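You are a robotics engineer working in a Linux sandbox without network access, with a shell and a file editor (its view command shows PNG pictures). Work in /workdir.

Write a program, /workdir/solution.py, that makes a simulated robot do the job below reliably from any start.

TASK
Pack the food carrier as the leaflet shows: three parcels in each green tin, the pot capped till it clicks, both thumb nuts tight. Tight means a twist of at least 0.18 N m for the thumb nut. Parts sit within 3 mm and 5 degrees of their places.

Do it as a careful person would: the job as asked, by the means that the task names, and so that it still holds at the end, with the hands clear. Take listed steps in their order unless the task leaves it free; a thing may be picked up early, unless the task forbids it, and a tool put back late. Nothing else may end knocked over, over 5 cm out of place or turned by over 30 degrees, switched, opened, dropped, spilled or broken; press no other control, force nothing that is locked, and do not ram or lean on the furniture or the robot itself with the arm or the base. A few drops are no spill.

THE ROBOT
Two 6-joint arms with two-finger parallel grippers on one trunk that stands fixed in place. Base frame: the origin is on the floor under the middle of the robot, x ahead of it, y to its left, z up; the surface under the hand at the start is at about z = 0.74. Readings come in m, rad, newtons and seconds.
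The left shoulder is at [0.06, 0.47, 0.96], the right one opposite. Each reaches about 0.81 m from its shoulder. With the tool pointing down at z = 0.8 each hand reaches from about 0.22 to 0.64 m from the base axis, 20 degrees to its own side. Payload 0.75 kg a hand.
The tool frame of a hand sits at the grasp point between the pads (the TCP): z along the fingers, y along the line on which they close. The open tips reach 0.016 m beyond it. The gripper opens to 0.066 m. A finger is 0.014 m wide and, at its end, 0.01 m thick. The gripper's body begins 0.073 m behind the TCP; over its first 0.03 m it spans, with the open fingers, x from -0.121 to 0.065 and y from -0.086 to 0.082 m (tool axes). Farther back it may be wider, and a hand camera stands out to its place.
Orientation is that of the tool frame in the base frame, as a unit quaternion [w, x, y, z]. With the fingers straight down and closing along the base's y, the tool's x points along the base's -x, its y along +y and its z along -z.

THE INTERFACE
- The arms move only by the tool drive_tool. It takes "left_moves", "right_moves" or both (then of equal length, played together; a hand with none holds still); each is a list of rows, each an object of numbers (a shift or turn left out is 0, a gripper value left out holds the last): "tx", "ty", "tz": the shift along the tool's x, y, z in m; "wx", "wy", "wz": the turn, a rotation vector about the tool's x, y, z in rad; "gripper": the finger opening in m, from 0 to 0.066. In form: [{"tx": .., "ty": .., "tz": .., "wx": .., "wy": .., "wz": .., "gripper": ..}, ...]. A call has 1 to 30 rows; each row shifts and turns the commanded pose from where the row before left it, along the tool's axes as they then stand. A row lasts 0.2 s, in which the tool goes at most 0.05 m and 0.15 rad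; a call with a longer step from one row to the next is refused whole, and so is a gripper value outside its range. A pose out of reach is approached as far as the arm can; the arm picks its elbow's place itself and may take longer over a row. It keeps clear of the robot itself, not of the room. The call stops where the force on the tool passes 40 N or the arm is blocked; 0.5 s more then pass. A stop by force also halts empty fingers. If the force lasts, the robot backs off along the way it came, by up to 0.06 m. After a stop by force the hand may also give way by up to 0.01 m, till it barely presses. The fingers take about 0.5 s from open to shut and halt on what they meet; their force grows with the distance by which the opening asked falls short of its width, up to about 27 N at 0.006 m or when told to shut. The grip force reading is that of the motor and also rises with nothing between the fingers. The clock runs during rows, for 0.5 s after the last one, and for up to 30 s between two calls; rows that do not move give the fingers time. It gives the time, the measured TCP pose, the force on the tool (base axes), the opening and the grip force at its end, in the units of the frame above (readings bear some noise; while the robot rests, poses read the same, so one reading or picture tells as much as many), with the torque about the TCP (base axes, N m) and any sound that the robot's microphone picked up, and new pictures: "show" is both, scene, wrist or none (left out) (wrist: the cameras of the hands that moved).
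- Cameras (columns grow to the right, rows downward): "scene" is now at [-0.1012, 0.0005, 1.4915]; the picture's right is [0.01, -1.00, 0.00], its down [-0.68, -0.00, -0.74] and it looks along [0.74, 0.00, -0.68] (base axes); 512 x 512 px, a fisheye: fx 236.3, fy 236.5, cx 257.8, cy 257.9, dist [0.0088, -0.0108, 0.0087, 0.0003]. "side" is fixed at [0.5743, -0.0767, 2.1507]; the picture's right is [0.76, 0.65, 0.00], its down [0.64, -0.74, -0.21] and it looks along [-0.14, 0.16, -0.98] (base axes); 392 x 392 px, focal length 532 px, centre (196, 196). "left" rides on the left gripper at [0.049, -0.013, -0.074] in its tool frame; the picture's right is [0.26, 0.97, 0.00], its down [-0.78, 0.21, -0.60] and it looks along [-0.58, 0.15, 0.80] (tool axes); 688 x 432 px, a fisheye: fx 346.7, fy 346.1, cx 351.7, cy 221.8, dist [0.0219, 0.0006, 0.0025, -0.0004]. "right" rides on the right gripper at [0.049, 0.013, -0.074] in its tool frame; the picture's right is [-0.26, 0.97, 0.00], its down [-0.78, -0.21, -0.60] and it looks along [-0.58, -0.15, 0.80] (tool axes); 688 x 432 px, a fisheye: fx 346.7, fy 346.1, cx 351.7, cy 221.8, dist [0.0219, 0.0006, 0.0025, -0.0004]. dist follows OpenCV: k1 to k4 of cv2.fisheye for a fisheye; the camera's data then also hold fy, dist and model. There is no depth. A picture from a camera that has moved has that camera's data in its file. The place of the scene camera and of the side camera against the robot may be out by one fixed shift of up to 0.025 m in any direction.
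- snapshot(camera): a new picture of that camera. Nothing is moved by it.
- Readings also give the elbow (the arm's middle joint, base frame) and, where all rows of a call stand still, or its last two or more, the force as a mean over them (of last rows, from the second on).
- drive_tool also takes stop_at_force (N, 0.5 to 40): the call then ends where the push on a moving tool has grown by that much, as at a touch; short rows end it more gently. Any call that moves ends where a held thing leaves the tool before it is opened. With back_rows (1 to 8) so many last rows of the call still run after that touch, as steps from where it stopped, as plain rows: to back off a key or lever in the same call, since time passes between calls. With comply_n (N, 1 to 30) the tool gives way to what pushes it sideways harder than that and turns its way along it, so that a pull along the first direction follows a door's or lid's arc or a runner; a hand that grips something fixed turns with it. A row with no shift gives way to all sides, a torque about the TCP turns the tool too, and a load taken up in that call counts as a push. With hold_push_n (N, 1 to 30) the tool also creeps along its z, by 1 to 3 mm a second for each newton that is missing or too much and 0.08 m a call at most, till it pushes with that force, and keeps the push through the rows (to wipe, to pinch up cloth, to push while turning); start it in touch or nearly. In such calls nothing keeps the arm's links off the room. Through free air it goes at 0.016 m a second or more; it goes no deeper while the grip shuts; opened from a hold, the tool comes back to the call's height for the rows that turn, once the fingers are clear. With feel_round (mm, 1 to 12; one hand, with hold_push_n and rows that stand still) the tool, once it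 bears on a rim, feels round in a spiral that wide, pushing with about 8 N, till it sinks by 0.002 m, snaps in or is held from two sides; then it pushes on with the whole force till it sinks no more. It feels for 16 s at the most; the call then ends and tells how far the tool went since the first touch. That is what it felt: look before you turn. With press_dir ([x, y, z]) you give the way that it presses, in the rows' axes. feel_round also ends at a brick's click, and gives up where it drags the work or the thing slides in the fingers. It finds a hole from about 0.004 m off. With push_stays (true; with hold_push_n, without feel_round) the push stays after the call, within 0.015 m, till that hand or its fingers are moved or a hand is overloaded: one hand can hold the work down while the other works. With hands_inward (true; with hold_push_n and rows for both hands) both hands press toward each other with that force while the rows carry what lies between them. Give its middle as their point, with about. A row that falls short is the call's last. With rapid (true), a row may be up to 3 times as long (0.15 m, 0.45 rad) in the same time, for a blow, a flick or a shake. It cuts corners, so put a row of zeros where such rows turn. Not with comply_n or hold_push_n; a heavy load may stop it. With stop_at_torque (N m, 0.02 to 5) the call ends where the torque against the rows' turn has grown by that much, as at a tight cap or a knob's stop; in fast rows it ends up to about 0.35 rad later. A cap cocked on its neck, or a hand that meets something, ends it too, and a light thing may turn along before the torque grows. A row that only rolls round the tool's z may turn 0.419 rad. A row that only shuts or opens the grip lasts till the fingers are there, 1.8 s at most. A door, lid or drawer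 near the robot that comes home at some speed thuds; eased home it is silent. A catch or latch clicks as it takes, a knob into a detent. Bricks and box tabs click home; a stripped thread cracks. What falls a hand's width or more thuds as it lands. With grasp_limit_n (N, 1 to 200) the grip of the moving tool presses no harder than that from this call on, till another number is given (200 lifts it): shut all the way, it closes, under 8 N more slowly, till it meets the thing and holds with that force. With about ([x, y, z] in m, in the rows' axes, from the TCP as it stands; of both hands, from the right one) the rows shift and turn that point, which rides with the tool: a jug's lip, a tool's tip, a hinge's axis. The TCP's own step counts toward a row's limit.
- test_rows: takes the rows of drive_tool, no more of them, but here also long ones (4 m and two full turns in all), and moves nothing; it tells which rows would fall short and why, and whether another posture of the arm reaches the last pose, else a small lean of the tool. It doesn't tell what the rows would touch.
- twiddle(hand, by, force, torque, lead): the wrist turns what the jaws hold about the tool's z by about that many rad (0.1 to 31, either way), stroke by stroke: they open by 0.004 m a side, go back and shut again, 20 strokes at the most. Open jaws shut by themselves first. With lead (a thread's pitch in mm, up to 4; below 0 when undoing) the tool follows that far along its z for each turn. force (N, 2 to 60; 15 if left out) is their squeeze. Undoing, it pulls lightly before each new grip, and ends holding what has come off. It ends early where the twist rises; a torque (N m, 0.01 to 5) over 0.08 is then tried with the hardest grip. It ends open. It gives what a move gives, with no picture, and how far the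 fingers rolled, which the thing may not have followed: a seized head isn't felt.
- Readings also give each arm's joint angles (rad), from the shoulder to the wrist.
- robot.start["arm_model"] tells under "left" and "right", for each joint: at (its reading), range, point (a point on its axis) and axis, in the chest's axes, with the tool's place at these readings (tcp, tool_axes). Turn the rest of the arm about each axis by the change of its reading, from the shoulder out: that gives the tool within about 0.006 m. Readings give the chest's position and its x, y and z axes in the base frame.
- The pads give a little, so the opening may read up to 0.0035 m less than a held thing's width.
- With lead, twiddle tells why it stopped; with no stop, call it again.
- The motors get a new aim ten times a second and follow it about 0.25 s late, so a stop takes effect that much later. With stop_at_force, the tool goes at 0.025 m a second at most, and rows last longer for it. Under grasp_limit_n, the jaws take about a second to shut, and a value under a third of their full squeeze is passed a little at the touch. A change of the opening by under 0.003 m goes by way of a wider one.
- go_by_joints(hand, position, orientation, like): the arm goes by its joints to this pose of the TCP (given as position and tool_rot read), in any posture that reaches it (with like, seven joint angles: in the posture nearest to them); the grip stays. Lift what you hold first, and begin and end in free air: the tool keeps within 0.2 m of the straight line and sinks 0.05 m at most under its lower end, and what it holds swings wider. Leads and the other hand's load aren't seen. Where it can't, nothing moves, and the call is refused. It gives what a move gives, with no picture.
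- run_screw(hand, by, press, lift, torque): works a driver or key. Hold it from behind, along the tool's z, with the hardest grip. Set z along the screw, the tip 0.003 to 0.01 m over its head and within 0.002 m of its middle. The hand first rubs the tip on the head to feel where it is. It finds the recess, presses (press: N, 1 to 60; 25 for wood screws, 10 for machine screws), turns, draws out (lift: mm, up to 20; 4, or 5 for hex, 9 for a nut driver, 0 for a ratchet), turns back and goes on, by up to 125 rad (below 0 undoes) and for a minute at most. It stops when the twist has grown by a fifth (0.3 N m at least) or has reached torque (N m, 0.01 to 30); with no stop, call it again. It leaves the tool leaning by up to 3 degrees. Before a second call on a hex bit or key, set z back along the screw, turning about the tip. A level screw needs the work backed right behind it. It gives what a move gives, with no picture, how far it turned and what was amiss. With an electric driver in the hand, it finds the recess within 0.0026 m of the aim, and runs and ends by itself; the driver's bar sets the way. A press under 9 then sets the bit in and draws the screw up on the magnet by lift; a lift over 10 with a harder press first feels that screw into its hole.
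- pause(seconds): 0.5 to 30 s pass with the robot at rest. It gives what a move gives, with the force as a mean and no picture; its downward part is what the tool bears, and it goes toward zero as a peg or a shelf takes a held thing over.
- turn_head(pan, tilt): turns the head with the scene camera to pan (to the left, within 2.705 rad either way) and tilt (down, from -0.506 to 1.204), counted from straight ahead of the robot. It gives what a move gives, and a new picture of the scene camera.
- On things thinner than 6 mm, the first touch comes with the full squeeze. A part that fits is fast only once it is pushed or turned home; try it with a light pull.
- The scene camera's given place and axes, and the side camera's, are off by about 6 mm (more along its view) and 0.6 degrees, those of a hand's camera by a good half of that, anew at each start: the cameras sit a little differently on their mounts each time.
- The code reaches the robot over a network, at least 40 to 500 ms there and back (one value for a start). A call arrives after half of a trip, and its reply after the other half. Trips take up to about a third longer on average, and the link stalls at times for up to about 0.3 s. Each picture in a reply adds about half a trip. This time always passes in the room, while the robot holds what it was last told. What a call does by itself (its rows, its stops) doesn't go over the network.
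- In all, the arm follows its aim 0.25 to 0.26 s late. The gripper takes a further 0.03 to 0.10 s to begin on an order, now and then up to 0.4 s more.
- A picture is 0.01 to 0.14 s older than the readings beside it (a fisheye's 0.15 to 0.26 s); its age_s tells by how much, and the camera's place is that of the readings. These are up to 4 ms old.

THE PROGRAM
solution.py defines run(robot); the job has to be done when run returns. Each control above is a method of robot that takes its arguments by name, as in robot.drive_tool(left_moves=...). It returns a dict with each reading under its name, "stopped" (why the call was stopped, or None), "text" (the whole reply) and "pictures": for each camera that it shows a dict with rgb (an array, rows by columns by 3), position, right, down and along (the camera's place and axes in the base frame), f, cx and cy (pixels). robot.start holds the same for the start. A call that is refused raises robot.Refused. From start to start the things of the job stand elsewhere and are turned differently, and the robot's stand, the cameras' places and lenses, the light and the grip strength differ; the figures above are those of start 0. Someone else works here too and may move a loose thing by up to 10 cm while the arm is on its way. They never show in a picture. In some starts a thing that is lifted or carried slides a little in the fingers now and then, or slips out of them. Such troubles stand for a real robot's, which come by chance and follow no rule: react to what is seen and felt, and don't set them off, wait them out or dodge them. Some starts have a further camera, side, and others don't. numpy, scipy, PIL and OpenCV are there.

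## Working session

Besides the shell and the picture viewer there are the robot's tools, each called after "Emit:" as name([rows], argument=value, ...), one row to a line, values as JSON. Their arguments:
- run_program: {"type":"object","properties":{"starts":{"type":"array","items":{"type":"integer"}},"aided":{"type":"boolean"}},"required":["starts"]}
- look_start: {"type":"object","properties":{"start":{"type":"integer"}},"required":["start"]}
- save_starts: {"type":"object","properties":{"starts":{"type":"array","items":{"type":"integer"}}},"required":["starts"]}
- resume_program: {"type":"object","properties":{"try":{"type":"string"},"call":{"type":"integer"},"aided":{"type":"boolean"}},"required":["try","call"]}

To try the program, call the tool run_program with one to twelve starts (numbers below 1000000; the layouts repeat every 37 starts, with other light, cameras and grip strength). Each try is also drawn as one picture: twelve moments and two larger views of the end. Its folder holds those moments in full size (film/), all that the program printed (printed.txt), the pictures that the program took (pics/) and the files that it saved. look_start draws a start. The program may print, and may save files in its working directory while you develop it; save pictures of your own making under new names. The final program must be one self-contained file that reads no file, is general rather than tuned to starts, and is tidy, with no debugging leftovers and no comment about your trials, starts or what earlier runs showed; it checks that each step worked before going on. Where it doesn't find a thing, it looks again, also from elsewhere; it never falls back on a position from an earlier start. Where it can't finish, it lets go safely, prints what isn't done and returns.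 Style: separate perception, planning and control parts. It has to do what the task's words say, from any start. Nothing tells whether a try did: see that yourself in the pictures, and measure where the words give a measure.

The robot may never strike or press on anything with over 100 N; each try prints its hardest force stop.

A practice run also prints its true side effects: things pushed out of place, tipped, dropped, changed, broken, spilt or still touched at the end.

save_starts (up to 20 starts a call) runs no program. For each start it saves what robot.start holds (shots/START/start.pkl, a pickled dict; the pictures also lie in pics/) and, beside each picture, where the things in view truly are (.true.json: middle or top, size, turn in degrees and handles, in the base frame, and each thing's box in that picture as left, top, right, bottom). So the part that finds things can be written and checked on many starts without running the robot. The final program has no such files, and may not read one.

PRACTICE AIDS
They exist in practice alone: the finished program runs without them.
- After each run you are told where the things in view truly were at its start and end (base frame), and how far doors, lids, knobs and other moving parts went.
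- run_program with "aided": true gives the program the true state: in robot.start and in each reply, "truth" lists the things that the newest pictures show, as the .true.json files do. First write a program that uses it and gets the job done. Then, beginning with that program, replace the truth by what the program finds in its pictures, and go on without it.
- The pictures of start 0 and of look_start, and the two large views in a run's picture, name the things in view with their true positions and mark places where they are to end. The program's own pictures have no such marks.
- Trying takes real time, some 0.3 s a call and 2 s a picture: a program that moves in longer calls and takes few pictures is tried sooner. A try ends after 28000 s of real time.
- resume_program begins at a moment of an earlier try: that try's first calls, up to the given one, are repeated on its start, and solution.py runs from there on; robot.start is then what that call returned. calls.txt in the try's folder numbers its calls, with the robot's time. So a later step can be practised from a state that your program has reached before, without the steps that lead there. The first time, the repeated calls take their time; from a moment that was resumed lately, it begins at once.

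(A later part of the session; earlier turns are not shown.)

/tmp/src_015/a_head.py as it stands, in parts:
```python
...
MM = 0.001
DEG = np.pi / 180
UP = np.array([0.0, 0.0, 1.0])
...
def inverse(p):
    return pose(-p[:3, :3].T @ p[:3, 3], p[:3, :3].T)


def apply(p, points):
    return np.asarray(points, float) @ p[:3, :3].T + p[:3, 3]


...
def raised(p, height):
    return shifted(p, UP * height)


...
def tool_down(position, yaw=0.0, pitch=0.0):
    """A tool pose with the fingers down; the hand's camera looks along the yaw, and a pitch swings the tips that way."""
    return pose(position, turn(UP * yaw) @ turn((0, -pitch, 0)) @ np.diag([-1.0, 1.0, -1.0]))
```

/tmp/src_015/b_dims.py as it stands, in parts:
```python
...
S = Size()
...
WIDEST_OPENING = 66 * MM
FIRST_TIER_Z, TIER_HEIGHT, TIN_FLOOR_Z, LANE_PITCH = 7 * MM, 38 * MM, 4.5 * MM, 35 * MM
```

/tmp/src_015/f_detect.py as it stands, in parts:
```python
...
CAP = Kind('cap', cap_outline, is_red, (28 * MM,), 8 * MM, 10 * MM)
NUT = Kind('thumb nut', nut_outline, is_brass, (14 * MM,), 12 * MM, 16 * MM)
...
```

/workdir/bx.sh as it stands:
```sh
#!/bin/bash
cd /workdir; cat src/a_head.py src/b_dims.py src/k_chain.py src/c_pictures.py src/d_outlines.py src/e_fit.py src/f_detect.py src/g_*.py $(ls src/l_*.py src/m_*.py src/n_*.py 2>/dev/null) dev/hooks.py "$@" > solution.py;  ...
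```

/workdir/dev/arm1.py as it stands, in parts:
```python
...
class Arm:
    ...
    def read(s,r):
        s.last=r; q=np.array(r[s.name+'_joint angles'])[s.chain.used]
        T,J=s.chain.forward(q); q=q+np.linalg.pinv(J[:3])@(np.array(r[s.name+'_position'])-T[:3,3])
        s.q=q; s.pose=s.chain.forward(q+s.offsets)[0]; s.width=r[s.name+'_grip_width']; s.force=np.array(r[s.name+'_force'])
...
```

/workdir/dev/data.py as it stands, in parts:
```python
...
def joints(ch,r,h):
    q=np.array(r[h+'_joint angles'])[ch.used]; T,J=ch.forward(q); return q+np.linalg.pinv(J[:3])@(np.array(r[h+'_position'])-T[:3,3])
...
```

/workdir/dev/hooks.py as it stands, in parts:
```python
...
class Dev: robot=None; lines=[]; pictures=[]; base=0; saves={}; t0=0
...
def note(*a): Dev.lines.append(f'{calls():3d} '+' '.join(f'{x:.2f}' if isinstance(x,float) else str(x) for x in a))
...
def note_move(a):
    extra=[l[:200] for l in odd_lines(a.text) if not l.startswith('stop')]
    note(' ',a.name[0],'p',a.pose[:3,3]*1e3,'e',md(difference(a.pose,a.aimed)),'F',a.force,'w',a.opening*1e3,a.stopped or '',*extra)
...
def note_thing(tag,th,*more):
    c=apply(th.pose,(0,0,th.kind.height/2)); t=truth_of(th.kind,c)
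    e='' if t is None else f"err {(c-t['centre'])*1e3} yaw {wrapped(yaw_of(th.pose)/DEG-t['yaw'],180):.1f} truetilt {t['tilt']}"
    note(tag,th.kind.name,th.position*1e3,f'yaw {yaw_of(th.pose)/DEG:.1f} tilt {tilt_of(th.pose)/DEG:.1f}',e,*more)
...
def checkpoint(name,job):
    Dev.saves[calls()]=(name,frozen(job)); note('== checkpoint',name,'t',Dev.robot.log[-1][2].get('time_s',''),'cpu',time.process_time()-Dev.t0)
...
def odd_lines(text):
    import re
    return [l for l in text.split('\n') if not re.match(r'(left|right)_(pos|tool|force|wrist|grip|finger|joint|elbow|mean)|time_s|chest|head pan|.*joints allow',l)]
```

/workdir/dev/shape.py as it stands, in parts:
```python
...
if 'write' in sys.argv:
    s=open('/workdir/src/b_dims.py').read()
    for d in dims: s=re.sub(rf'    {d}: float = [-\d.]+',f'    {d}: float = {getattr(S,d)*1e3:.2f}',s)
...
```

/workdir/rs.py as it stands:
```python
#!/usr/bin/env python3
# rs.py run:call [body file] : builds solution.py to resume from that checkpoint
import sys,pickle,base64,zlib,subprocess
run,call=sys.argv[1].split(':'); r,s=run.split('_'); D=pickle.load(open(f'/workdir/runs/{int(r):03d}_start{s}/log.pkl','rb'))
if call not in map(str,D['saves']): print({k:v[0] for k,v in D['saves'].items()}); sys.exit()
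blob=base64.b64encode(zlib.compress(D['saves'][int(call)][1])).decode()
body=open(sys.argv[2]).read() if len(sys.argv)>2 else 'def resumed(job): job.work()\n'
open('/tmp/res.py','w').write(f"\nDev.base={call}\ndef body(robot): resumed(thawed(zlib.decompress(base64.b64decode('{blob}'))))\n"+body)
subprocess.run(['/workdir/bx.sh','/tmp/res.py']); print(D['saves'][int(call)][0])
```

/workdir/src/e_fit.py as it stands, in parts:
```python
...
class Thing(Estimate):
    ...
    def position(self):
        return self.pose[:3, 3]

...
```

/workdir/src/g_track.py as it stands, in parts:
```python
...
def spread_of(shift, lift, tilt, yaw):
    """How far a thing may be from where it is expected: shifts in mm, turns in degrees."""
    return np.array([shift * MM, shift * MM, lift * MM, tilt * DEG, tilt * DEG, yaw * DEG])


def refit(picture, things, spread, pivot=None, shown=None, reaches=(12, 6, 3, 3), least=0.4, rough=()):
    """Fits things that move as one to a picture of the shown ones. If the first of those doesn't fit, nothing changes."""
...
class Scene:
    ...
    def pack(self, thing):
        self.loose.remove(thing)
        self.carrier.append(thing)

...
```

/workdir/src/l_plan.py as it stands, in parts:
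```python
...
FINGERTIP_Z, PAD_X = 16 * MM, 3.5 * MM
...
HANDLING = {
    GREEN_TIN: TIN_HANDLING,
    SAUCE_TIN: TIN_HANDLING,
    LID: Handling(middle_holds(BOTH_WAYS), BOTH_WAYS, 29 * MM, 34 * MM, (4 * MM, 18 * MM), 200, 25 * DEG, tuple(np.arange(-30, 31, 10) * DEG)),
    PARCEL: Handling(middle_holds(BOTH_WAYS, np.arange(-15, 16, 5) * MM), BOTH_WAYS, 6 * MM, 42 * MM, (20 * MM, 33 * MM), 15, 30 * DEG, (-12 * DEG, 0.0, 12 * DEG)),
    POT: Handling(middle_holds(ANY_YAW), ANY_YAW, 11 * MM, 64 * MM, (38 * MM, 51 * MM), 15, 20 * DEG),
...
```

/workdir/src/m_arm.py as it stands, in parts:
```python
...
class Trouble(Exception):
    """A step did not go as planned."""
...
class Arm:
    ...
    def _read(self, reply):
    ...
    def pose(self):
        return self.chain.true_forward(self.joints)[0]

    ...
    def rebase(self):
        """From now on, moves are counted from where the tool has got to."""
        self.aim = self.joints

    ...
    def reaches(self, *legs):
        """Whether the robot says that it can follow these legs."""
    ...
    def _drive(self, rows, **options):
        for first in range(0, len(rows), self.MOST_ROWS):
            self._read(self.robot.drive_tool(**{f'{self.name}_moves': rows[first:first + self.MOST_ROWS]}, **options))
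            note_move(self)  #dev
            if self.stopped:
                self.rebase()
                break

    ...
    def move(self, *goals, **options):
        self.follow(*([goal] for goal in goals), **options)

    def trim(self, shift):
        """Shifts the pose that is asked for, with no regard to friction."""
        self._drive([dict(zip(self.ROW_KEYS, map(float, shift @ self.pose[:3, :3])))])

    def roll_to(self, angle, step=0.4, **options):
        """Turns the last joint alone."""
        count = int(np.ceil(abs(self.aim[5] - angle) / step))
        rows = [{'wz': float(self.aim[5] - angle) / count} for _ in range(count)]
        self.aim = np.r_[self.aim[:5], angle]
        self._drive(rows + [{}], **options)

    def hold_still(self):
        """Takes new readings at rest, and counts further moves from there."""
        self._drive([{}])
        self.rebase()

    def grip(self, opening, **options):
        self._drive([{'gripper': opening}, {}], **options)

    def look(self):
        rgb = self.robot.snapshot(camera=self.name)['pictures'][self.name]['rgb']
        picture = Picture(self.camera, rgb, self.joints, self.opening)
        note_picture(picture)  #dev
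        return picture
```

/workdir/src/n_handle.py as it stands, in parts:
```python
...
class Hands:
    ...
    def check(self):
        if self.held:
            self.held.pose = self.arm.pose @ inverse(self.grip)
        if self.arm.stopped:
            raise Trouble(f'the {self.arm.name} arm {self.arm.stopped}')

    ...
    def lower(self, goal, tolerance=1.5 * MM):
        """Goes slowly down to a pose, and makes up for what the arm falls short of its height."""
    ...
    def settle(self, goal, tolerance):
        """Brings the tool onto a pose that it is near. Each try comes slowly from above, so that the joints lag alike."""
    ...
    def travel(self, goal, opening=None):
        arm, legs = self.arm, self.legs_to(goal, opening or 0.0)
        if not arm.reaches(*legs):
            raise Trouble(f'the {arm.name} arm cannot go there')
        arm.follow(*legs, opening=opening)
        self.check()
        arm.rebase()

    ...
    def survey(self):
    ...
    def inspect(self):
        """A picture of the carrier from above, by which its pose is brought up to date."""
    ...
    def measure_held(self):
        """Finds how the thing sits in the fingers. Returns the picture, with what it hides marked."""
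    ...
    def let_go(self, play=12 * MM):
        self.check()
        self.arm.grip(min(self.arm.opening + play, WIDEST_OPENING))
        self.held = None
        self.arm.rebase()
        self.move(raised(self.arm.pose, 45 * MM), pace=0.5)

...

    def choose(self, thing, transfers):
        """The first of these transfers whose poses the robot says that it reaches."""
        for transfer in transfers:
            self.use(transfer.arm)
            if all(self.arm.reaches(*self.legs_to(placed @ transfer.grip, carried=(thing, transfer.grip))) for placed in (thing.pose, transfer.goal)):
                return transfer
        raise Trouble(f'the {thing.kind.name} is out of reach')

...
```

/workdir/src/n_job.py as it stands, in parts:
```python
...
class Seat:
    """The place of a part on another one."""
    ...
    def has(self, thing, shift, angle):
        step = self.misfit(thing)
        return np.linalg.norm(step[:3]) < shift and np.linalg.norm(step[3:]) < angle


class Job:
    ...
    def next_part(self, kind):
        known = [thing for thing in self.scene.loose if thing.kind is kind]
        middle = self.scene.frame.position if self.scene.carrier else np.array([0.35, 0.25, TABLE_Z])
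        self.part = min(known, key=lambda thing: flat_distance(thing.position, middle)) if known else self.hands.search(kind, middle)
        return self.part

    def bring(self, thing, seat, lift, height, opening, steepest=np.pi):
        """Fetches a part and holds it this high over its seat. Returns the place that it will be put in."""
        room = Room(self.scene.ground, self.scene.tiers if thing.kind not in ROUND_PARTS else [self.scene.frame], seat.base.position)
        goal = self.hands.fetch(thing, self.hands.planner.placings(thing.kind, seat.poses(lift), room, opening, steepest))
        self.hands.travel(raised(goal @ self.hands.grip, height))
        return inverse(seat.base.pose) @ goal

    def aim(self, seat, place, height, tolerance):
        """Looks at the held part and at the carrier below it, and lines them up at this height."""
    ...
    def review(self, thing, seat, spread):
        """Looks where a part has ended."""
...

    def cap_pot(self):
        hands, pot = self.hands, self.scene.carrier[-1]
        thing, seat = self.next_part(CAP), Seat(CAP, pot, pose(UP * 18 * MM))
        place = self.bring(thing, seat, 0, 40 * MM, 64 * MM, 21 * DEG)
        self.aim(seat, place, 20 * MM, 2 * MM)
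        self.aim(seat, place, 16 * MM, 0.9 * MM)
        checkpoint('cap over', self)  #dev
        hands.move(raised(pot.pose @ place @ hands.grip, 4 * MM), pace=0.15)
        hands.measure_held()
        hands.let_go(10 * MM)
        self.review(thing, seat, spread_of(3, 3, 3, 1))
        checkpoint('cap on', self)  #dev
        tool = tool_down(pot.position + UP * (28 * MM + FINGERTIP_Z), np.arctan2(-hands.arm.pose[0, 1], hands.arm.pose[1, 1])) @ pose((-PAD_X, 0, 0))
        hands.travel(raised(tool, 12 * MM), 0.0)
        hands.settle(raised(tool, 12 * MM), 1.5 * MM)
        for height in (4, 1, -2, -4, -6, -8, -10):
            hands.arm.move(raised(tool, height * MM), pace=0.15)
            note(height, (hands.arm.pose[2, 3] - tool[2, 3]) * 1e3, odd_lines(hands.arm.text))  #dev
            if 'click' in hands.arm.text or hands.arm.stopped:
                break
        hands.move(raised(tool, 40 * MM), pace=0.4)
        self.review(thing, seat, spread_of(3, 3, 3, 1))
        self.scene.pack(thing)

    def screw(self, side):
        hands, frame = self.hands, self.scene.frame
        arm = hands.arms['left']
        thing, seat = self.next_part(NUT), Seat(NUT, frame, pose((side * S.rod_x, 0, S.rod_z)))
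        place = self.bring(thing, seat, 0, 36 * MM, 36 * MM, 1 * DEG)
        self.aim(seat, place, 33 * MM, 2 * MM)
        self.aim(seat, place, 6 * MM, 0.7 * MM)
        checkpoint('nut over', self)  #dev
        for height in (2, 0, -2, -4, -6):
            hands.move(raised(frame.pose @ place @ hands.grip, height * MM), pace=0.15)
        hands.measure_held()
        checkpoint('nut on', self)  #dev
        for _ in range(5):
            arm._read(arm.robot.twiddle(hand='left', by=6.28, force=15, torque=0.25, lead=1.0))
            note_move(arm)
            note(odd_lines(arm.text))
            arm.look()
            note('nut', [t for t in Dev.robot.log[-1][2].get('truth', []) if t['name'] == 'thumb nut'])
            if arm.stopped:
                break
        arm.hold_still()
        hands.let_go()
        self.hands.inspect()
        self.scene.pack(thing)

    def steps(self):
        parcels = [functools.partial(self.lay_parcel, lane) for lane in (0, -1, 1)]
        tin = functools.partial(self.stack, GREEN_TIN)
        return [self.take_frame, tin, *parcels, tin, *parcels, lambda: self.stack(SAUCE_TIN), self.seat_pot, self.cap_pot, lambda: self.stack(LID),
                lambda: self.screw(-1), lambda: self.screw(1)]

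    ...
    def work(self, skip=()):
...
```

View /workdir/v/a.png

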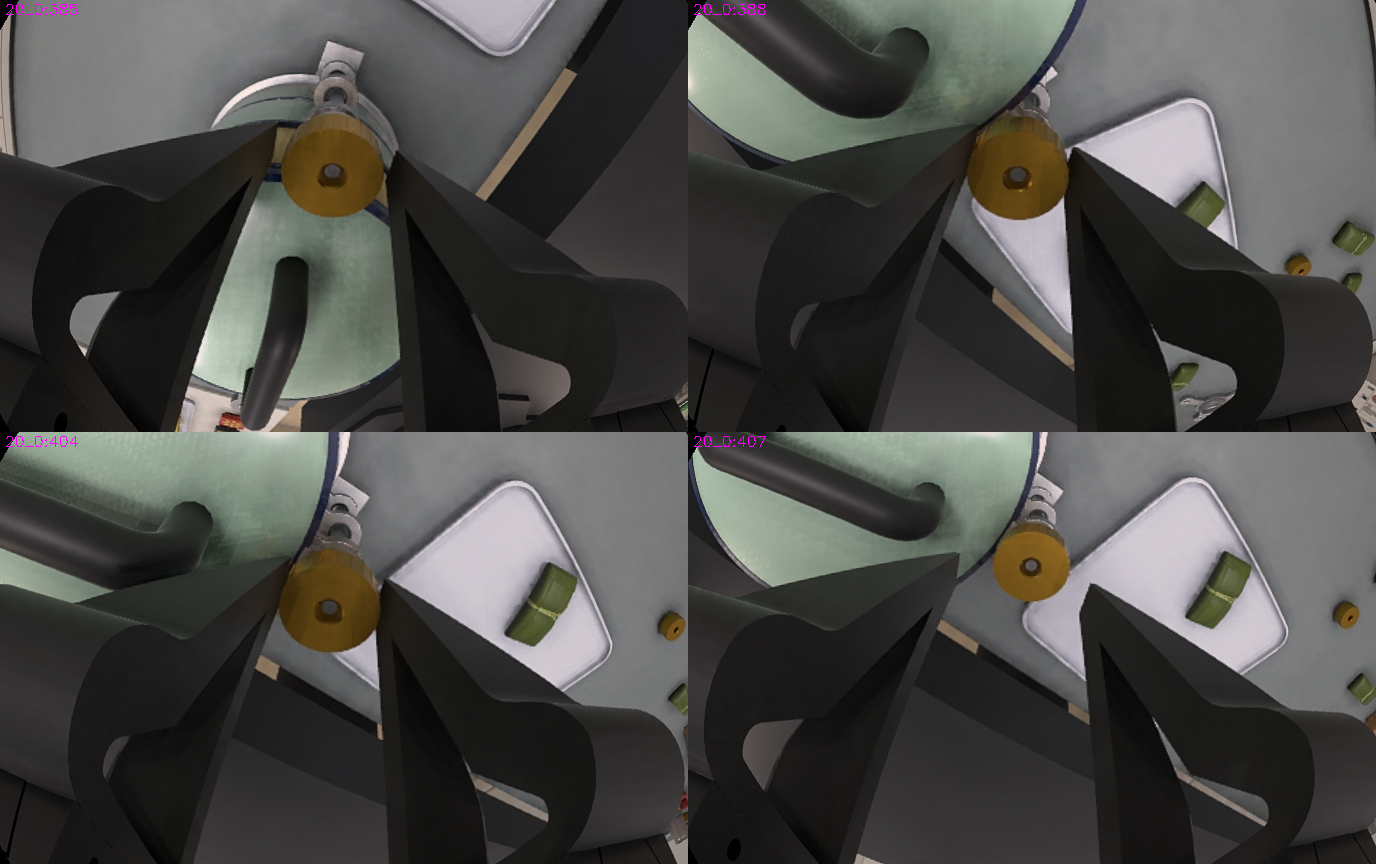

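```bash
cd /workdir; cat > src/n_handle2.py <<'E'


# ======================================================================================
# Control: turning a nut
# ======================================================================================

class Spanner:
    """Turns a nut that stands on its rod, by strokes of the wrist alone. The fingertips stay above the lid."""

    SWING, MOST_STROKES = 2.6, 14
    SNUG, TIGHT = 0.12, 0.25

    def __init__(self, hands, nut):
        self.hands, self.arm, self.nut, self.frame = hands, hands.arm, nut, hands.scene.frame

    @property
    def height(self):
        return self.nut.position[2] - self.frame.position[2]

    @property
    def grip_point(self):
        return np.r_[self.nut.position[:2], self.frame.position[2] + max(self.height + 5 * MM, OVER_LID_Z)]

    def find_nut(self):
        if not refit(self.arm.look(), [self.nut], spread_of(2, 1.5, 0.2, 1)):
            raise Trouble('the thumb nut is not on its rod')
        note_thing('nut', self.nut, self.height * 1e3)  #dev

    def approach(self):
        def above(height):
            return tool_down(self.grip_point + UP * (FINGERTIP_Z + height), outward)

        outward = self.hands.planner.reaches[self.arm.name].outward(self.nut.position)
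        self.hands.travel(above(25 * MM), 38 * MM)
        self.find_nut()
        self.hands.settle(above(20 * MM), 1.5 * MM)
        self.hands.lower(above(2 * MM))

    def centre(self):
        off = self.grip_point - apply(self.arm.pose, (0, 0, FINGERTIP_Z))
        if np.linalg.norm(off) > 0.7 * MM:
            self.arm.trim(0.8 * off)

    def wind_back(self):
        self.arm.grip(32 * MM)
        self.centre()
        self.arm.roll_to(self.SWING)
        self.hands.check()
        self.find_nut()
        self.centre()

    def stroke(self, angle, force, torque, step):
        """Grips and turns. Returns whether the twist has grown by this torque."""
        arm = self.arm
        arm.grip(0.0, grasp_limit_n=force)
        if arm.opening < HANDLING[NUT].widths[0]:
            raise Trouble('the fingers missed the thumb nut')
        arm.roll_to(max(arm.aim[5] - angle, -self.SWING), step, stop_at_torque=torque)
        note('   j6', float(arm.joints[5] / DEG), 'tq', float(arm.twist * 1e3), 'sq', arm.squeeze, truths('thumb nut', 'carrier frame', 'carrier lid'))  #dev
        if 'torque' in (arm.stopped or ''):
            return True
        self.hands.check()
        return False

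    def run_down(self, height):
        """Turns the nut till it is down at this height over the frame's foot, or snug."""
        for _ in range(self.MOST_STROKES):
            self.wind_back()
            angle = 2 * np.pi * (self.height - height) / THREAD_PITCH
            if angle < 1.5 or self.stroke(angle, 20, self.SNUG, 0.2):
                return
        raise Trouble('the thumb nut does not go down')

    def tighten(self):
        for _ in range(4):
            self.wind_back()
            if self.stroke(2.0, 200, self.TIGHT, 0.07):
                return
        raise Trouble('the thumb nut does not get tight')

    def leave(self):
        self.arm.hold_still()
        self.hands.let_go()
E
python3 - <<'E'
p='/workdir/src/b_dims.py'; s=open(p).read()
s+="THREAD_PITCH, NUT_SEAT_Z, NUT_START_Z, OVER_LID_Z = 1 * MM, 126.5 * MM, 132.5 * MM, 133.5 * MM\n"
open(p,'w').write(s)
p='/workdir/src/n_job.py'; s=open(p).read()
a=s.index("    def screw(self, side):"); b=s.index("    def steps(self):")
s=s[:a]+'''    def start_nut(self, side, height):
        """Puts a nut on a rod and turns it down to this height."""
        hands, frame = self.hands, self.scene.frame
        thing, seat = self.next_part(NUT), Seat(NUT, frame, pose((side * S.rod_x, 0, NUT_START_Z)))
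        if seat.has(thing, 7 * MM, 10 * DEG):
            spanner = Spanner(hands, thing)
            spanner.approach()
        else:
            place = self.bring(thing, seat, 0, 41 * MM, 36 * MM, 1 * DEG)
            self.aim(seat, place, 38 * MM, 2 * MM)
            self.aim(seat, place, 11 * MM, 0.7 * MM)
            checkpoint('nut over', self)  #dev
            hands.move(raised(frame.pose @ place @ hands.grip, -1.5 * MM), pace=0.1)
            hands.measure_held()
            if not seat.has(thing, 2.5 * MM, 6 * DEG):
                raise Trouble('the thumb nut did not go onto its rod')
            spanner, hands.held = Spanner(hands, thing), None
            hands.arm.rebase()
            spanner.stroke(np.pi, 20, spanner.SNUG, 0.3)
        spanner.run_down(height)
        spanner.leave()
        thing.pose = frame.pose @ pose((side * S.rod_x, 0, spanner.height))
        self.scene.pack(thing)
        hands.inspect()

    def tighten(self, side):
        hands, frame = self.hands, self.scene.frame
        thing = min((thing for thing in self.scene.carrier if thing.kind is NUT), key=lambda nut: -side * apply(inverse(frame.pose), nut.position)[0])
        spanner = Spanner(hands, thing)
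        spanner.approach()
        if spanner.height > NUT_SEAT_Z + 1 * MM:
            spanner.run_down(NUT_SEAT_Z - 5 * MM)
        checkpoint('snug', self)  #dev
        spanner.tighten()
        checkpoint('tight', self)  #dev
        spanner.leave()
        thing.pose = frame.pose @ pose((side * S.rod_x, 0, spanner.height))
        hands.inspect()

'''+s[b:]
s=s.replace("lambda: self.screw(-1), lambda: self.screw(1)]","lambda: self.start_nut(-1, NUT_SEAT_Z + 2.5 * MM), lambda: self.start_nut(1, NUT_SEAT_Z - 5 * MM), lambda: self.tighten(-1), lambda: self.tighten(1)]")
open(p,'w').write(s)
open('/workdir/dev/hooks.py','a').write('''def truths(*names):
    T=[r['truth'] for n,k,r in Dev.robot.log if r.get('truth')]
    return ' '.join(f"{t['name'][-3:]}{[round(x*1e3) for x in t['centre']]}y{t['yaw']:.0f}t{t['tilt']}" for t in (T[-1] if T else []) if t['name'] in names and t['centre'][2]>0.8)
''')
E
cat > dev/x6.py <<'E'
def resumed(job):
    job.work()
E
./rs.py 18_0:271 dev/x6.py
```

```text
step 13
```

Emit:
resume_program(try="018_start0", call=271, aided=true)

```text
start 0: the program ran to its end; ended at 1042 s after 270 calls; force stops 0; side effects: none; picture: runs/021_start0/film.png
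truly, at the start (base frame, m): carrier frame middle [0.296, 0.281, 0.809], turned -85.0 degrees; ribbed tin middle [0.272, 0.543, 0.759], turned -92.0 degrees; steamed leaf parcel middle [0.254, 0.042, 0.753], turned -117.0 degrees; steamed leaf parcel middle [0.344, 0.043, 0.753], turned 21.0 degrees; steamed leaf parcel middle [0.514, -0.208, 0.749], turned 55.0 degrees; ribbed tin middle [0.51, 0.54, 0.759], turned -168.0 degrees; steamed leaf parcel middle [0.433, -0.254, 0.749], turned -77.0 degrees; steamed leaf parcel middle [0.262, -0.232, 0.749], turned -134.0 degrees; steamed leaf parcel middle [0.523, -0.105, 0.749], turned 131.0 degrees; sauce tin middle [0.464, 0.313, 0.759], turned -90.0 degrees; chilli paste pot middle [0.617, -0.115, 0.753], turned -65.0 degrees; carrier lid middle [0.486, 0.075, 0.762], turned -90.0 degrees; pot cap middle [0.315, -0.14, 0.745], turned -17.0 degrees; thumb nut middle [0.412, -0.138, 0.748], turned 94.0 degrees; thumb nut middle [0.442, -0.092, 0.748], turned -108.0 degrees; parcel tray middle [0.293, 0.043, 0.745], turned -95.0 degrees
truly, at the end (base frame, m): carrier frame middle [0.292, 0.282, 0.809], turned -84.0 degrees; ribbed tin middle [0.291, 0.283, 0.766], turned -84.0 degrees; steamed leaf parcel middle [0.254, 0.042, 0.753], turned -117.0 degrees; steamed leaf parcel middle [0.344, 0.043, 0.753], turned 21.0 degrees; steamed leaf parcel middle [0.514, -0.208, 0.749], turned 55.0 degrees; ribbed tin middle [0.292, 0.282, 0.804], turned 96.0 degrees; steamed leaf parcel middle [0.433, -0.254, 0.749], turned -77.0 degrees; steamed leaf parcel middle [0.262, -0.232, 0.749], turned -134.0 degrees; steamed leaf parcel middle [0.523, -0.105, 0.749], turned 131.0 degrees; sauce tin middle [0.292, 0.283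, 0.842], turned 96.0 degrees; chilli paste pot middle [0.292, 0.283, 0.84], turned 33.0 degrees; carrier lid middle [0.291, 0.282, 0.883], turned 96.0 degrees; pot cap middle [0.292, 0.283, 0.851], turned -65.0 degrees; thumb nut middle [0.299, 0.204, 0.874], turned 135.0 degrees; thumb nut middle [0.284, 0.361, 0.874], turned -45.0 degrees; press cradle middle [0.3, -0.39, 0.748], turned -90.0 degrees
```

```bash
cd /workdir; grep -E "nut thumb|j6|TROUBLE|checkpoint|stopped|heard|frame frame|Error|line " runs/021_start0/notes.txt | cut -c1-220
```

```text
271 == checkpoint step 13 t 479.60 cpu 0.02
315 == checkpoint nut over t 559.60 cpu 4.85
319    j6 -148.40 tq 72.44 sq 16.80 ame[297, 280, 809]y-86t0 lid[296, 280, 883]y95t0 nut[303, 201, 879]y38t0
323 nut thumb nut [300.3 205.7 872.1] yaw 50.3 tilt 0.7 err [-2.7  3.7  0.1] yaw 12.3 truetilt 0 132.52
326    j6 -148.22 tq 60.66 sq 14.90 ame[297, 280, 809]y-86t0 lid[296, 281, 883]y94t0 nut[303, 202, 879]y98t0
330 nut thumb nut [300.4 205.  871.4] yaw 50.3 tilt 0.6 err [-2.7  3.9  0.4] yaw -49.7 truetilt 0 131.81
333    j6 -148.00 tq 83.81 sq 15.70 ame[297, 280, 809]y-85t0 lid[296, 279, 883]y95t0 nut[303, 201, 878]y164t0
336 nut thumb nut [300.5 204.7 870.6] yaw 50.3 tilt 0.6 err [-2.6  3.7  0.6] yaw 66.3 truetilt 0 130.98
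339    j6 -148.00 tq 93.39 sq 14.10 ame[297, 280, 809]y-86t0 lid[296, 279, 883]y95t0 nut[303, 201, 877]y-124t0
343 nut thumb nut [300.3 204.7 869.7] yaw 50.3 tilt 0.6 err [-2.7  3.7  0.7] yaw -5.7 truetilt 0 130.11
346    j6 -147.88 tq 85.45 sq 14.60 ame[295, 278, 809]y-85t0 lid[294, 278, 883]y95t0 nut[302, 200, 877]y-52t0
350 nut thumb nut [299.6 202.8 869.2] yaw 50.4 tilt 0.7 err [-2.5  3.8  1.2] yaw -77.6 truetilt 0 129.57
353    j6 -53.40 tq -30.54 sq 14.20 ame[295, 278, 809]y-85t0 lid[294, 278, 883]y95t0 nut[301, 199, 876]y114t0
356 nut thumb nut [298.8 202.9 868.6] yaw 50.4 tilt 0.7 err [-2.3  3.8  0.6] yaw -63.6 truetilt 0 129.02
363 frame frame [291.3 281.6 739.6] yaw 95.4 tilt 0.0 err [-3.7  3.6 -0.4] yaw 0.4 truetilt 0
363 == checkpoint step 14 t  cpu 6.57
371 TROUBLE the thumb nut is not where it was
421 == checkpoint nut over t 774.30 cpu 14.55
425    j6 -148.40 tq 126.68 sq 16.20 ame[295, 278, 809]y-85t0 lid[294, 278, 883]y95t0 nut[301, 199, 876]y114t0 nut[288, 357, 879]y-123t0
429 nut thumb nut [284.5 360.3 872. ] yaw 170.8 tilt 0.3 err [-3.5  3.3  1. ] yaw -66.2 truetilt 0 132.41
432    j6 -148.91 tq 82.46 sq 14.80 ame[294, 279, 809]y-85t0 lid[293, 279, 883]y95t0 nut[301, 201, 876]y114t0 nut[287, 358, 879]y-64t0
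436 nut thumb nut [283.9 361.7 871.2] yaw 170.8 tilt 0.3 err [-3.1  3.6  0.2] yaw 54.8 truetilt 0 131.54
438    j6 -148.40 tq 71.81 sq 15.10 ame[294, 280, 809]y-85t0 lid[294, 279, 883]y95t0 nut[301, 201, 876]y114t0 nut[288, 358, 878]y5t0
442 nut thumb nut [284.9 362.  870.4] yaw 170.8 tilt 0.3 err [-3.   3.   0.4] yaw -14.2 truetilt 0 130.81
445    j6 -148.80 tq 65.54 sq 14.60 ame[294, 280, 809]y-85t0 lid[293, 280, 883]y95t0 nut[301, 201, 876]y114t0 nut[287, 359, 877]y77t0
449 nut thumb nut [283.9 362.4 869.5] yaw 170.9 tilt 0.3 err [-3.   3.4  0.5] yaw -86.1 truetilt 0 129.86
452    j6 -148.63 tq 76.18 sq 14.50 ame[293, 281, 809]y-84t0 lid[293, 281, 883]y96t0 nut[301, 203, 876]y115t0 nut[286, 360, 876]y149t0
455 nut thumb nut [282.4 363.5 868.9] yaw 170.9 tilt 0.3 err [-3.6  3.4  0.9] yaw 21.9 truetilt 0 129.28
458    j6 -148.80 tq 78.74 sq 17.20 ame[293, 282, 809]y-84t0 lid[292, 282, 883]y96t0 nut[301, 203, 876]y115t0 nut[285, 360, 875]y-139t0
462 nut thumb nut [282.  364.1 867.9] yaw 170.9 tilt 0.3 err [-3.   4.1  0.9] yaw -50.1 truetilt 0 128.32
465    j6 -149.03 tq 71.67 sq 14.20 ame[293, 282, 809]y-84t0 lid[292, 282, 883]y96t0 nut[301, 204, 876]y115t0 nut[284, 361, 875]y-67t0
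468 nut thumb nut [281.  364.3 867.2] yaw 170.9 tilt 0.3 err [-3.   3.2  0.2] yaw 57.9 truetilt 0 127.61
471    j6 -149.20 tq 115.22 sq 16.20 ame[292, 283, 809]y-84t0 lid[292, 283, 884]y97t1 nut[301, 204, 876]y116t0 nut[283, 361, 874]y5t0
475 nut thumb nut [280.3 365.2 866.2] yaw 170.9 tilt 0.3 err [-2.7  3.2  0.2] yaw -14.1 truetilt 0 126.64
478   l p [280.  364.  888.9] e [  -5.7    3.8   -5.    -0.5    0.9 -127.2] F [-1.8  0.2  0.2] w 24.90 stopped in row 7 (left hand): the torque grew by the amount asked; the commanded pose is now the measured one
478    j6 83.08 tq -82.31 sq 14.90 ame[292, 283, 809]y-84t0 lid[291, 283, 884]y96t1 nut[301, 205, 876]y115t0 nut[284, 362, 874]y-45t0
484 frame frame [289.1 286.7 739.7] yaw 97.1 tilt 0.0 err [-3.   3.8 -0.3] yaw 1.1 truetilt 0
484 == checkpoint step 15 t  cpu 16.63
487 nut thumb nut [299.2 208.5 868.4] yaw 97.1 tilt 0.1 err [-1.8  3.5  0.4] yaw -17.9 truetilt 0 128.71
494 nut thumb nut [298.8 208.2 868.6] yaw 97.1 tilt 0.1 err [-2.2  3.3  0.6] yaw -17.9 truetilt 0 128.94
497    j6 -148.11 tq 10.94 sq 15.80 ame[292, 283, 809]y-84t0 lid[291, 283, 883]y96t0 nut[301, 205, 875]y178t0 nut[284, 362, 874]y-45t0
501 nut thumb nut [298.5 208.2 867.8] yaw 97.1 tilt 0.1 err [-2.6  3.2  0.8] yaw -80.9 truetilt 0 128.12
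504   l p [296.9 207.5 888. ] e [-2.2 -1.  -3.4  0.7  0.3 19.2] F [ 2.4 -2.   2.6] w 24.50 stopped in row 26 (left hand): the torque grew by the amount asked; the commanded pose is now the measured one
504    j6 -129.32 tq -112.31 sq 17.90 ame[292, 283, 809]y-84t0 lid[291, 282, 883]y96t0 nut[300, 204, 874]y-104t0 nut[284, 361, 874]y-45t0
504 == checkpoint snug t 974.80 cpu 17.22
508 nut thumb nut [297.9 207.7 866.9] yaw 97.1 tilt 0.1 err [-2.2  3.7  0.9] yaw 21.1 truetilt 0 127.25
511    j6 37.13 tq 210.63 sq 27.90 ame[291, 283, 809]y-85t0 lid[291, 282, 883]y95t0 nut[299, 204, 874]y169t0 nut[284, 361, 874]y-45t0
515 nut thumb nut [296.3 207.7 866.7] yaw 97.1 tilt 0.2 err [-2.7  3.7  0.7] yaw -71.9 truetilt 0 126.97
518   l p [298.3 207.7 889.3] e [ 1.3  0.1  1.3  0.4 -0.3 37.6] F [-0.5  0.2  0.8] w 24.40 stopped in row 22 (left hand): the torque grew by the amount asked; the commanded pose is now the measured one
518    j6 71.68 tq -62.86 sq 27.20 ame[292, 282, 809]y-84t0 lid[291, 282, 883]y96t0 nut[299, 204, 874]y135t0 nut[284, 361, 874]y-45t0
518 == checkpoint tight t 1004.20 cpu 17.56
524 frame frame [288.2 285.6 739.7] yaw 96.6 tilt 0.0 err [-3.8  3.7 -0.3] yaw 0.6 truetilt 0
524 == checkpoint step 16 t  cpu 18.05
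527 nut thumb nut [280.7 364.5 866.6] yaw 96.5 tilt 0.0 err [-3.3  3.5  0.6] yaw -38.5 truetilt 0 126.98
529 == checkpoint snug t 1020.30 cpu 18.29
533 nut thumb nut [280.6 364.5 866.3] yaw 96.5 tilt 0.1 err [-3.4  3.5  0.3] yaw -38.5 truetilt 0 126.62
535   l p [280.9 364.9 888.8] e [ 0.3  0.3 -2.4 -0.2  0.1 51.2] F [-1.5  1.6 -0.6] w 24.30 stopped in row 18 (left hand): the torque grew by the amount asked; the commanded pose is now the measured one
535    j6 85.08 tq 2.44 sq 27.20 ame[292, 282, 809]y-84t0 lid[291, 282, 883]y96t0 nut[299, 204, 874]y135t0 nut[284, 361, 874]y-45t0
535 == checkpoint tight t 1033.50 cpu 18.49
541 frame frame [288.2 286.  739.7] yaw 96.5 tilt 0.0 err [-3.8  4.  -0.3] yaw 0.5 truetilt 0
```

```bash
cd /workdir; cat > dev/x6.py <<'E'
def resumed(job):
    hands=job.hands; nut=[t for t in job.scene.carrier if t.kind is NUT][0]
    sp=Spanner(hands,nut); arm=hands.arm
    for torque,step in ((0.2,0.07),(0.2,0.07),(0.25,0.07),(0.3,0.07),(0.3,0.2),(0.35,0.07),(0.35,0.2),(0.4,0.2),(0.4,0.4),(0.25,0.03)):
        sp.wind_back(); note('TRY',torque,step)
        sp.stroke(step*25 if step<0.1 else 3.0,200,torque,step)
    sp.wind_back(); arm.grip(0.0)
    for k in range(8):
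        arm._drive([{'wz':0.03}]); note('   small j6',float(arm.joints[5]/DEG),'tq',float(arm.twist*1e3))
    arm.rebase(); arm.grip(0.032); arm.roll_to(0.5)
    arm._read(arm.robot.twiddle(hand='left',by=1.0,force=27,torque=0.3,lead=1.0)); note_move(arm); note(odd_lines(arm.text),truths('thumb nut','carrier frame'))
E
./rs.py 21_0:504 dev/x6.py
```

```text
snug
```

Emit:
resume_program(try="021_start0", call=504, aided=true)

```text
start 0: the program ran to its end; ended at 954 s after 2 calls; force stops 0; side effects: none; picture: runs/022_start0/film.png
truly, at the start (base frame, m): carrier frame middle [0.296, 0.281, 0.809], turned -85.0 degrees; ribbed tin middle [0.272, 0.543, 0.759], turned -92.0 degrees; steamed leaf parcel middle [0.254, 0.042, 0.753], turned -117.0 degrees; steamed leaf parcel middle [0.344, 0.043, 0.753], turned 21.0 degrees; steamed leaf parcel middle [0.514, -0.208, 0.749], turned 55.0 degrees; ribbed tin middle [0.51, 0.54, 0.759], turned -168.0 degrees; steamed leaf parcel middle [0.433, -0.254, 0.749], turned -77.0 degrees; steamed leaf parcel middle [0.262, -0.232, 0.749], turned -134.0 degrees; steamed leaf parcel middle [0.523, -0.105, 0.749], turned 131.0 degrees; sauce tin middle [0.464, 0.313, 0.759], turned -90.0 degrees; chilli paste pot middle [0.617, -0.115, 0.753], turned -65.0 degrees; carrier lid middle [0.486, 0.075, 0.762], turned -90.0 degrees; pot cap middle [0.315, -0.14, 0.745], turned -17.0 degrees; thumb nut middle [0.412, -0.138, 0.748], turned 94.0 degrees; thumb nut middle [0.442, -0.092, 0.748], turned -108.0 degrees; parcel tray middle [0.293, 0.043, 0.745], turned -95.0 degrees
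truly, at the end (base frame, m): carrier frame middle [0.319, 0.322, 0.809], turned -68.0 degrees; ribbed tin middle [0.319, 0.323, 0.766], turned -68.0 degrees; steamed leaf parcel middle [0.254, 0.042, 0.753], turned -117.0 degrees; steamed leaf parcel middle [0.344, 0.043, 0.753], turned 21.0 degrees; steamed leaf parcel middle [0.514, -0.208, 0.749], turned 55.0 degrees; ribbed tin middle [0.32, 0.322, 0.804], turned 112.0 degrees; steamed leaf parcel middle [0.433, -0.254, 0.749], turned -77.0 degrees; steamed leaf parcel middle [0.262, -0.232, 0.749], turned -134.0 degrees; steamed leaf parcel middle [0.523, -0.105, 0.749], turned 131.0 degrees; sauce tin middle [0.32, 0.322, 0.842], turned 112.0 degrees; carrier lid middle [0.32, 0.322, 0.883], turned 112.0 degrees; thumb nut middle [0.349, 0.249, 0.876], turned 131.0 degrees; thumb nut middle [0.29, 0.395, 0.875], turned 160.0 degrees; press cradle middle [0.3, -0.39, 0.748], turned -90.0 degrees; press leg middle [0.454, -0.375, 0.79], turned -90.0 degrees; press leg middle [0.454, -0.425, 0.79], turned -90.0 degrees
505 [] Refused: row 1 steps farther than a row can; nothing moved
```

```bash
cd /workdir; grep -E "nut thumb|j6|TROUBLE|TRY|checkpoint|stopped|heard|frame frame|Error|line |rolled" runs/022_start0/notes.txt | cut -c1-240
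```

```text
  File "solution.py", line 2235, in run
  File "solution.py", line 2246, in body
    def body(robot): resumed(thawed(zlib.decompress(base64.b64decode('eJx02n2w51le0Hee3SSUsYxFKEOtlLESSqPRJJYipjqroQhswCAmsYzlysIKEtztWhaNrdE2hgi6liQMlfapaKHVlnRh07Q9d3p6egnTUcLM9LgrGbTVLD7FB5JKiLFQCWWmf7/7PsV5ffLlD+7w9ue3zz19zvmee/t1/VO+9b
  File "solution.py", line 2251, in resumed
    sp.wind_back(); note('TRY',torque,step)
  File "solution.py", line 1915, in wind_back
  File "solution.py", line 1911, in centre
  File "solution.py", line 1626, in trim
  File "solution.py", line 1608, in _drive
  File "solution.py", line 2190, in g
```

```bash
cd /workdir; python3 - <<'E'
p='/workdir/src/n_job.py'; s=open(p).read()
a=s.index("    def cap_pot(self):"); b=s.index("    def start_nut(self")
s=s[:a]+'''    def cap_pot(self):
        hands, pot = self.hands, self.scene.carrier[-1]
        thing, seat = self.next_part(CAP), Seat(CAP, pot, pose(UP * CAP_SEAT_Z))
        if not seat.has(thing, 4 * MM, 8 * DEG):
            place = self.bring(thing, seat, 0, 40 * MM, 64 * MM, 21 * DEG)
            self.aim(seat, place, 20 * MM, 2 * MM)
            self.aim(seat, place, 16 * MM, 0.9 * MM)
            checkpoint('cap over', self)  #dev
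            hands.move(raised(pot.pose @ place @ hands.grip, 3 * MM), pace=0.15)
            hands.let_go(10 * MM)
            self.review(thing, seat, spread_of(3, 3, 3, 1))
        clicked = hands.press(apply(thing.pose, UP * CAP.height))
        self.review(thing, seat, spread_of(3, 3, 3, 1))
        if not clicked:
            raise Trouble('the cap did not click')
        self.scene.pack(thing)

'''+s[b:]
open(p,'w').write(s)
p='/workdir/src/n_handle.py'; s=open(p).read()
s=s.replace('''    def choose(self, thing''','''    def press(self, point):
        """Presses ever harder on a point with shut fingertips. Returns whether something snapped in."""
        arm = self.arm
        tool = tool_down(point + UP * FINGERTIP_Z, self.planner.reaches[arm.name].outward(point)) @ pose((-PAD_X, 0, 0))
        self.travel(raised(tool, 12 * MM), 0.0)
        self.settle(raised(tool, 12 * MM), 1.5 * MM)
        for depth in np.array([4, 7, 10, 13]) * MM:
            arm.move(raised(tool, -depth), pace=0.15)
            snapped = any(sound in arm.text for sound in ('snap', 'click'))
            if snapped or arm.stopped:
                break
        self.move(raised(tool, 40 * MM), pace=0.4)
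        return snapped

    def choose(self, thing''')
open(p,'w').write(s)
p='/workdir/src/b_dims.py'; s=open(p).read()
s=s.replace("FIRST_TIER_Z, TIER_HEIGHT, TIN_FLOOR_Z, LANE_PITCH = 7 * MM, 38 * MM, 4.5 * MM, 35 * MM","FIRST_TIER_Z, TIER_HEIGHT, TIN_FLOOR_Z, LANE_PITCH, CAP_SEAT_Z = 7 * MM, 38 * MM, 4.5 * MM, 35 * MM, 18.5 * MM")
open(p,'w').write(s)
E
cat > dev/x5.py <<'E'

def series(self):
    arm=self.arm
    for torque,step in ((0.2,0.07),(0.25,0.07),(0.3,0.07),(0.3,0.2),(0.35,0.07),(0.35,0.2),(0.4,0.3),(0.25,0.07)):
        self.wind_back(); note('TRY',torque,step)
        self.stroke(step*25 if step<0.1 else 3.0,200,torque,step)
Spanner.tighten=series
def body(robot):
    job=Job(robot); job.hands.survey()
    job.work()
E
./bx.sh dev/x5.py
```

```text
(no output)
```

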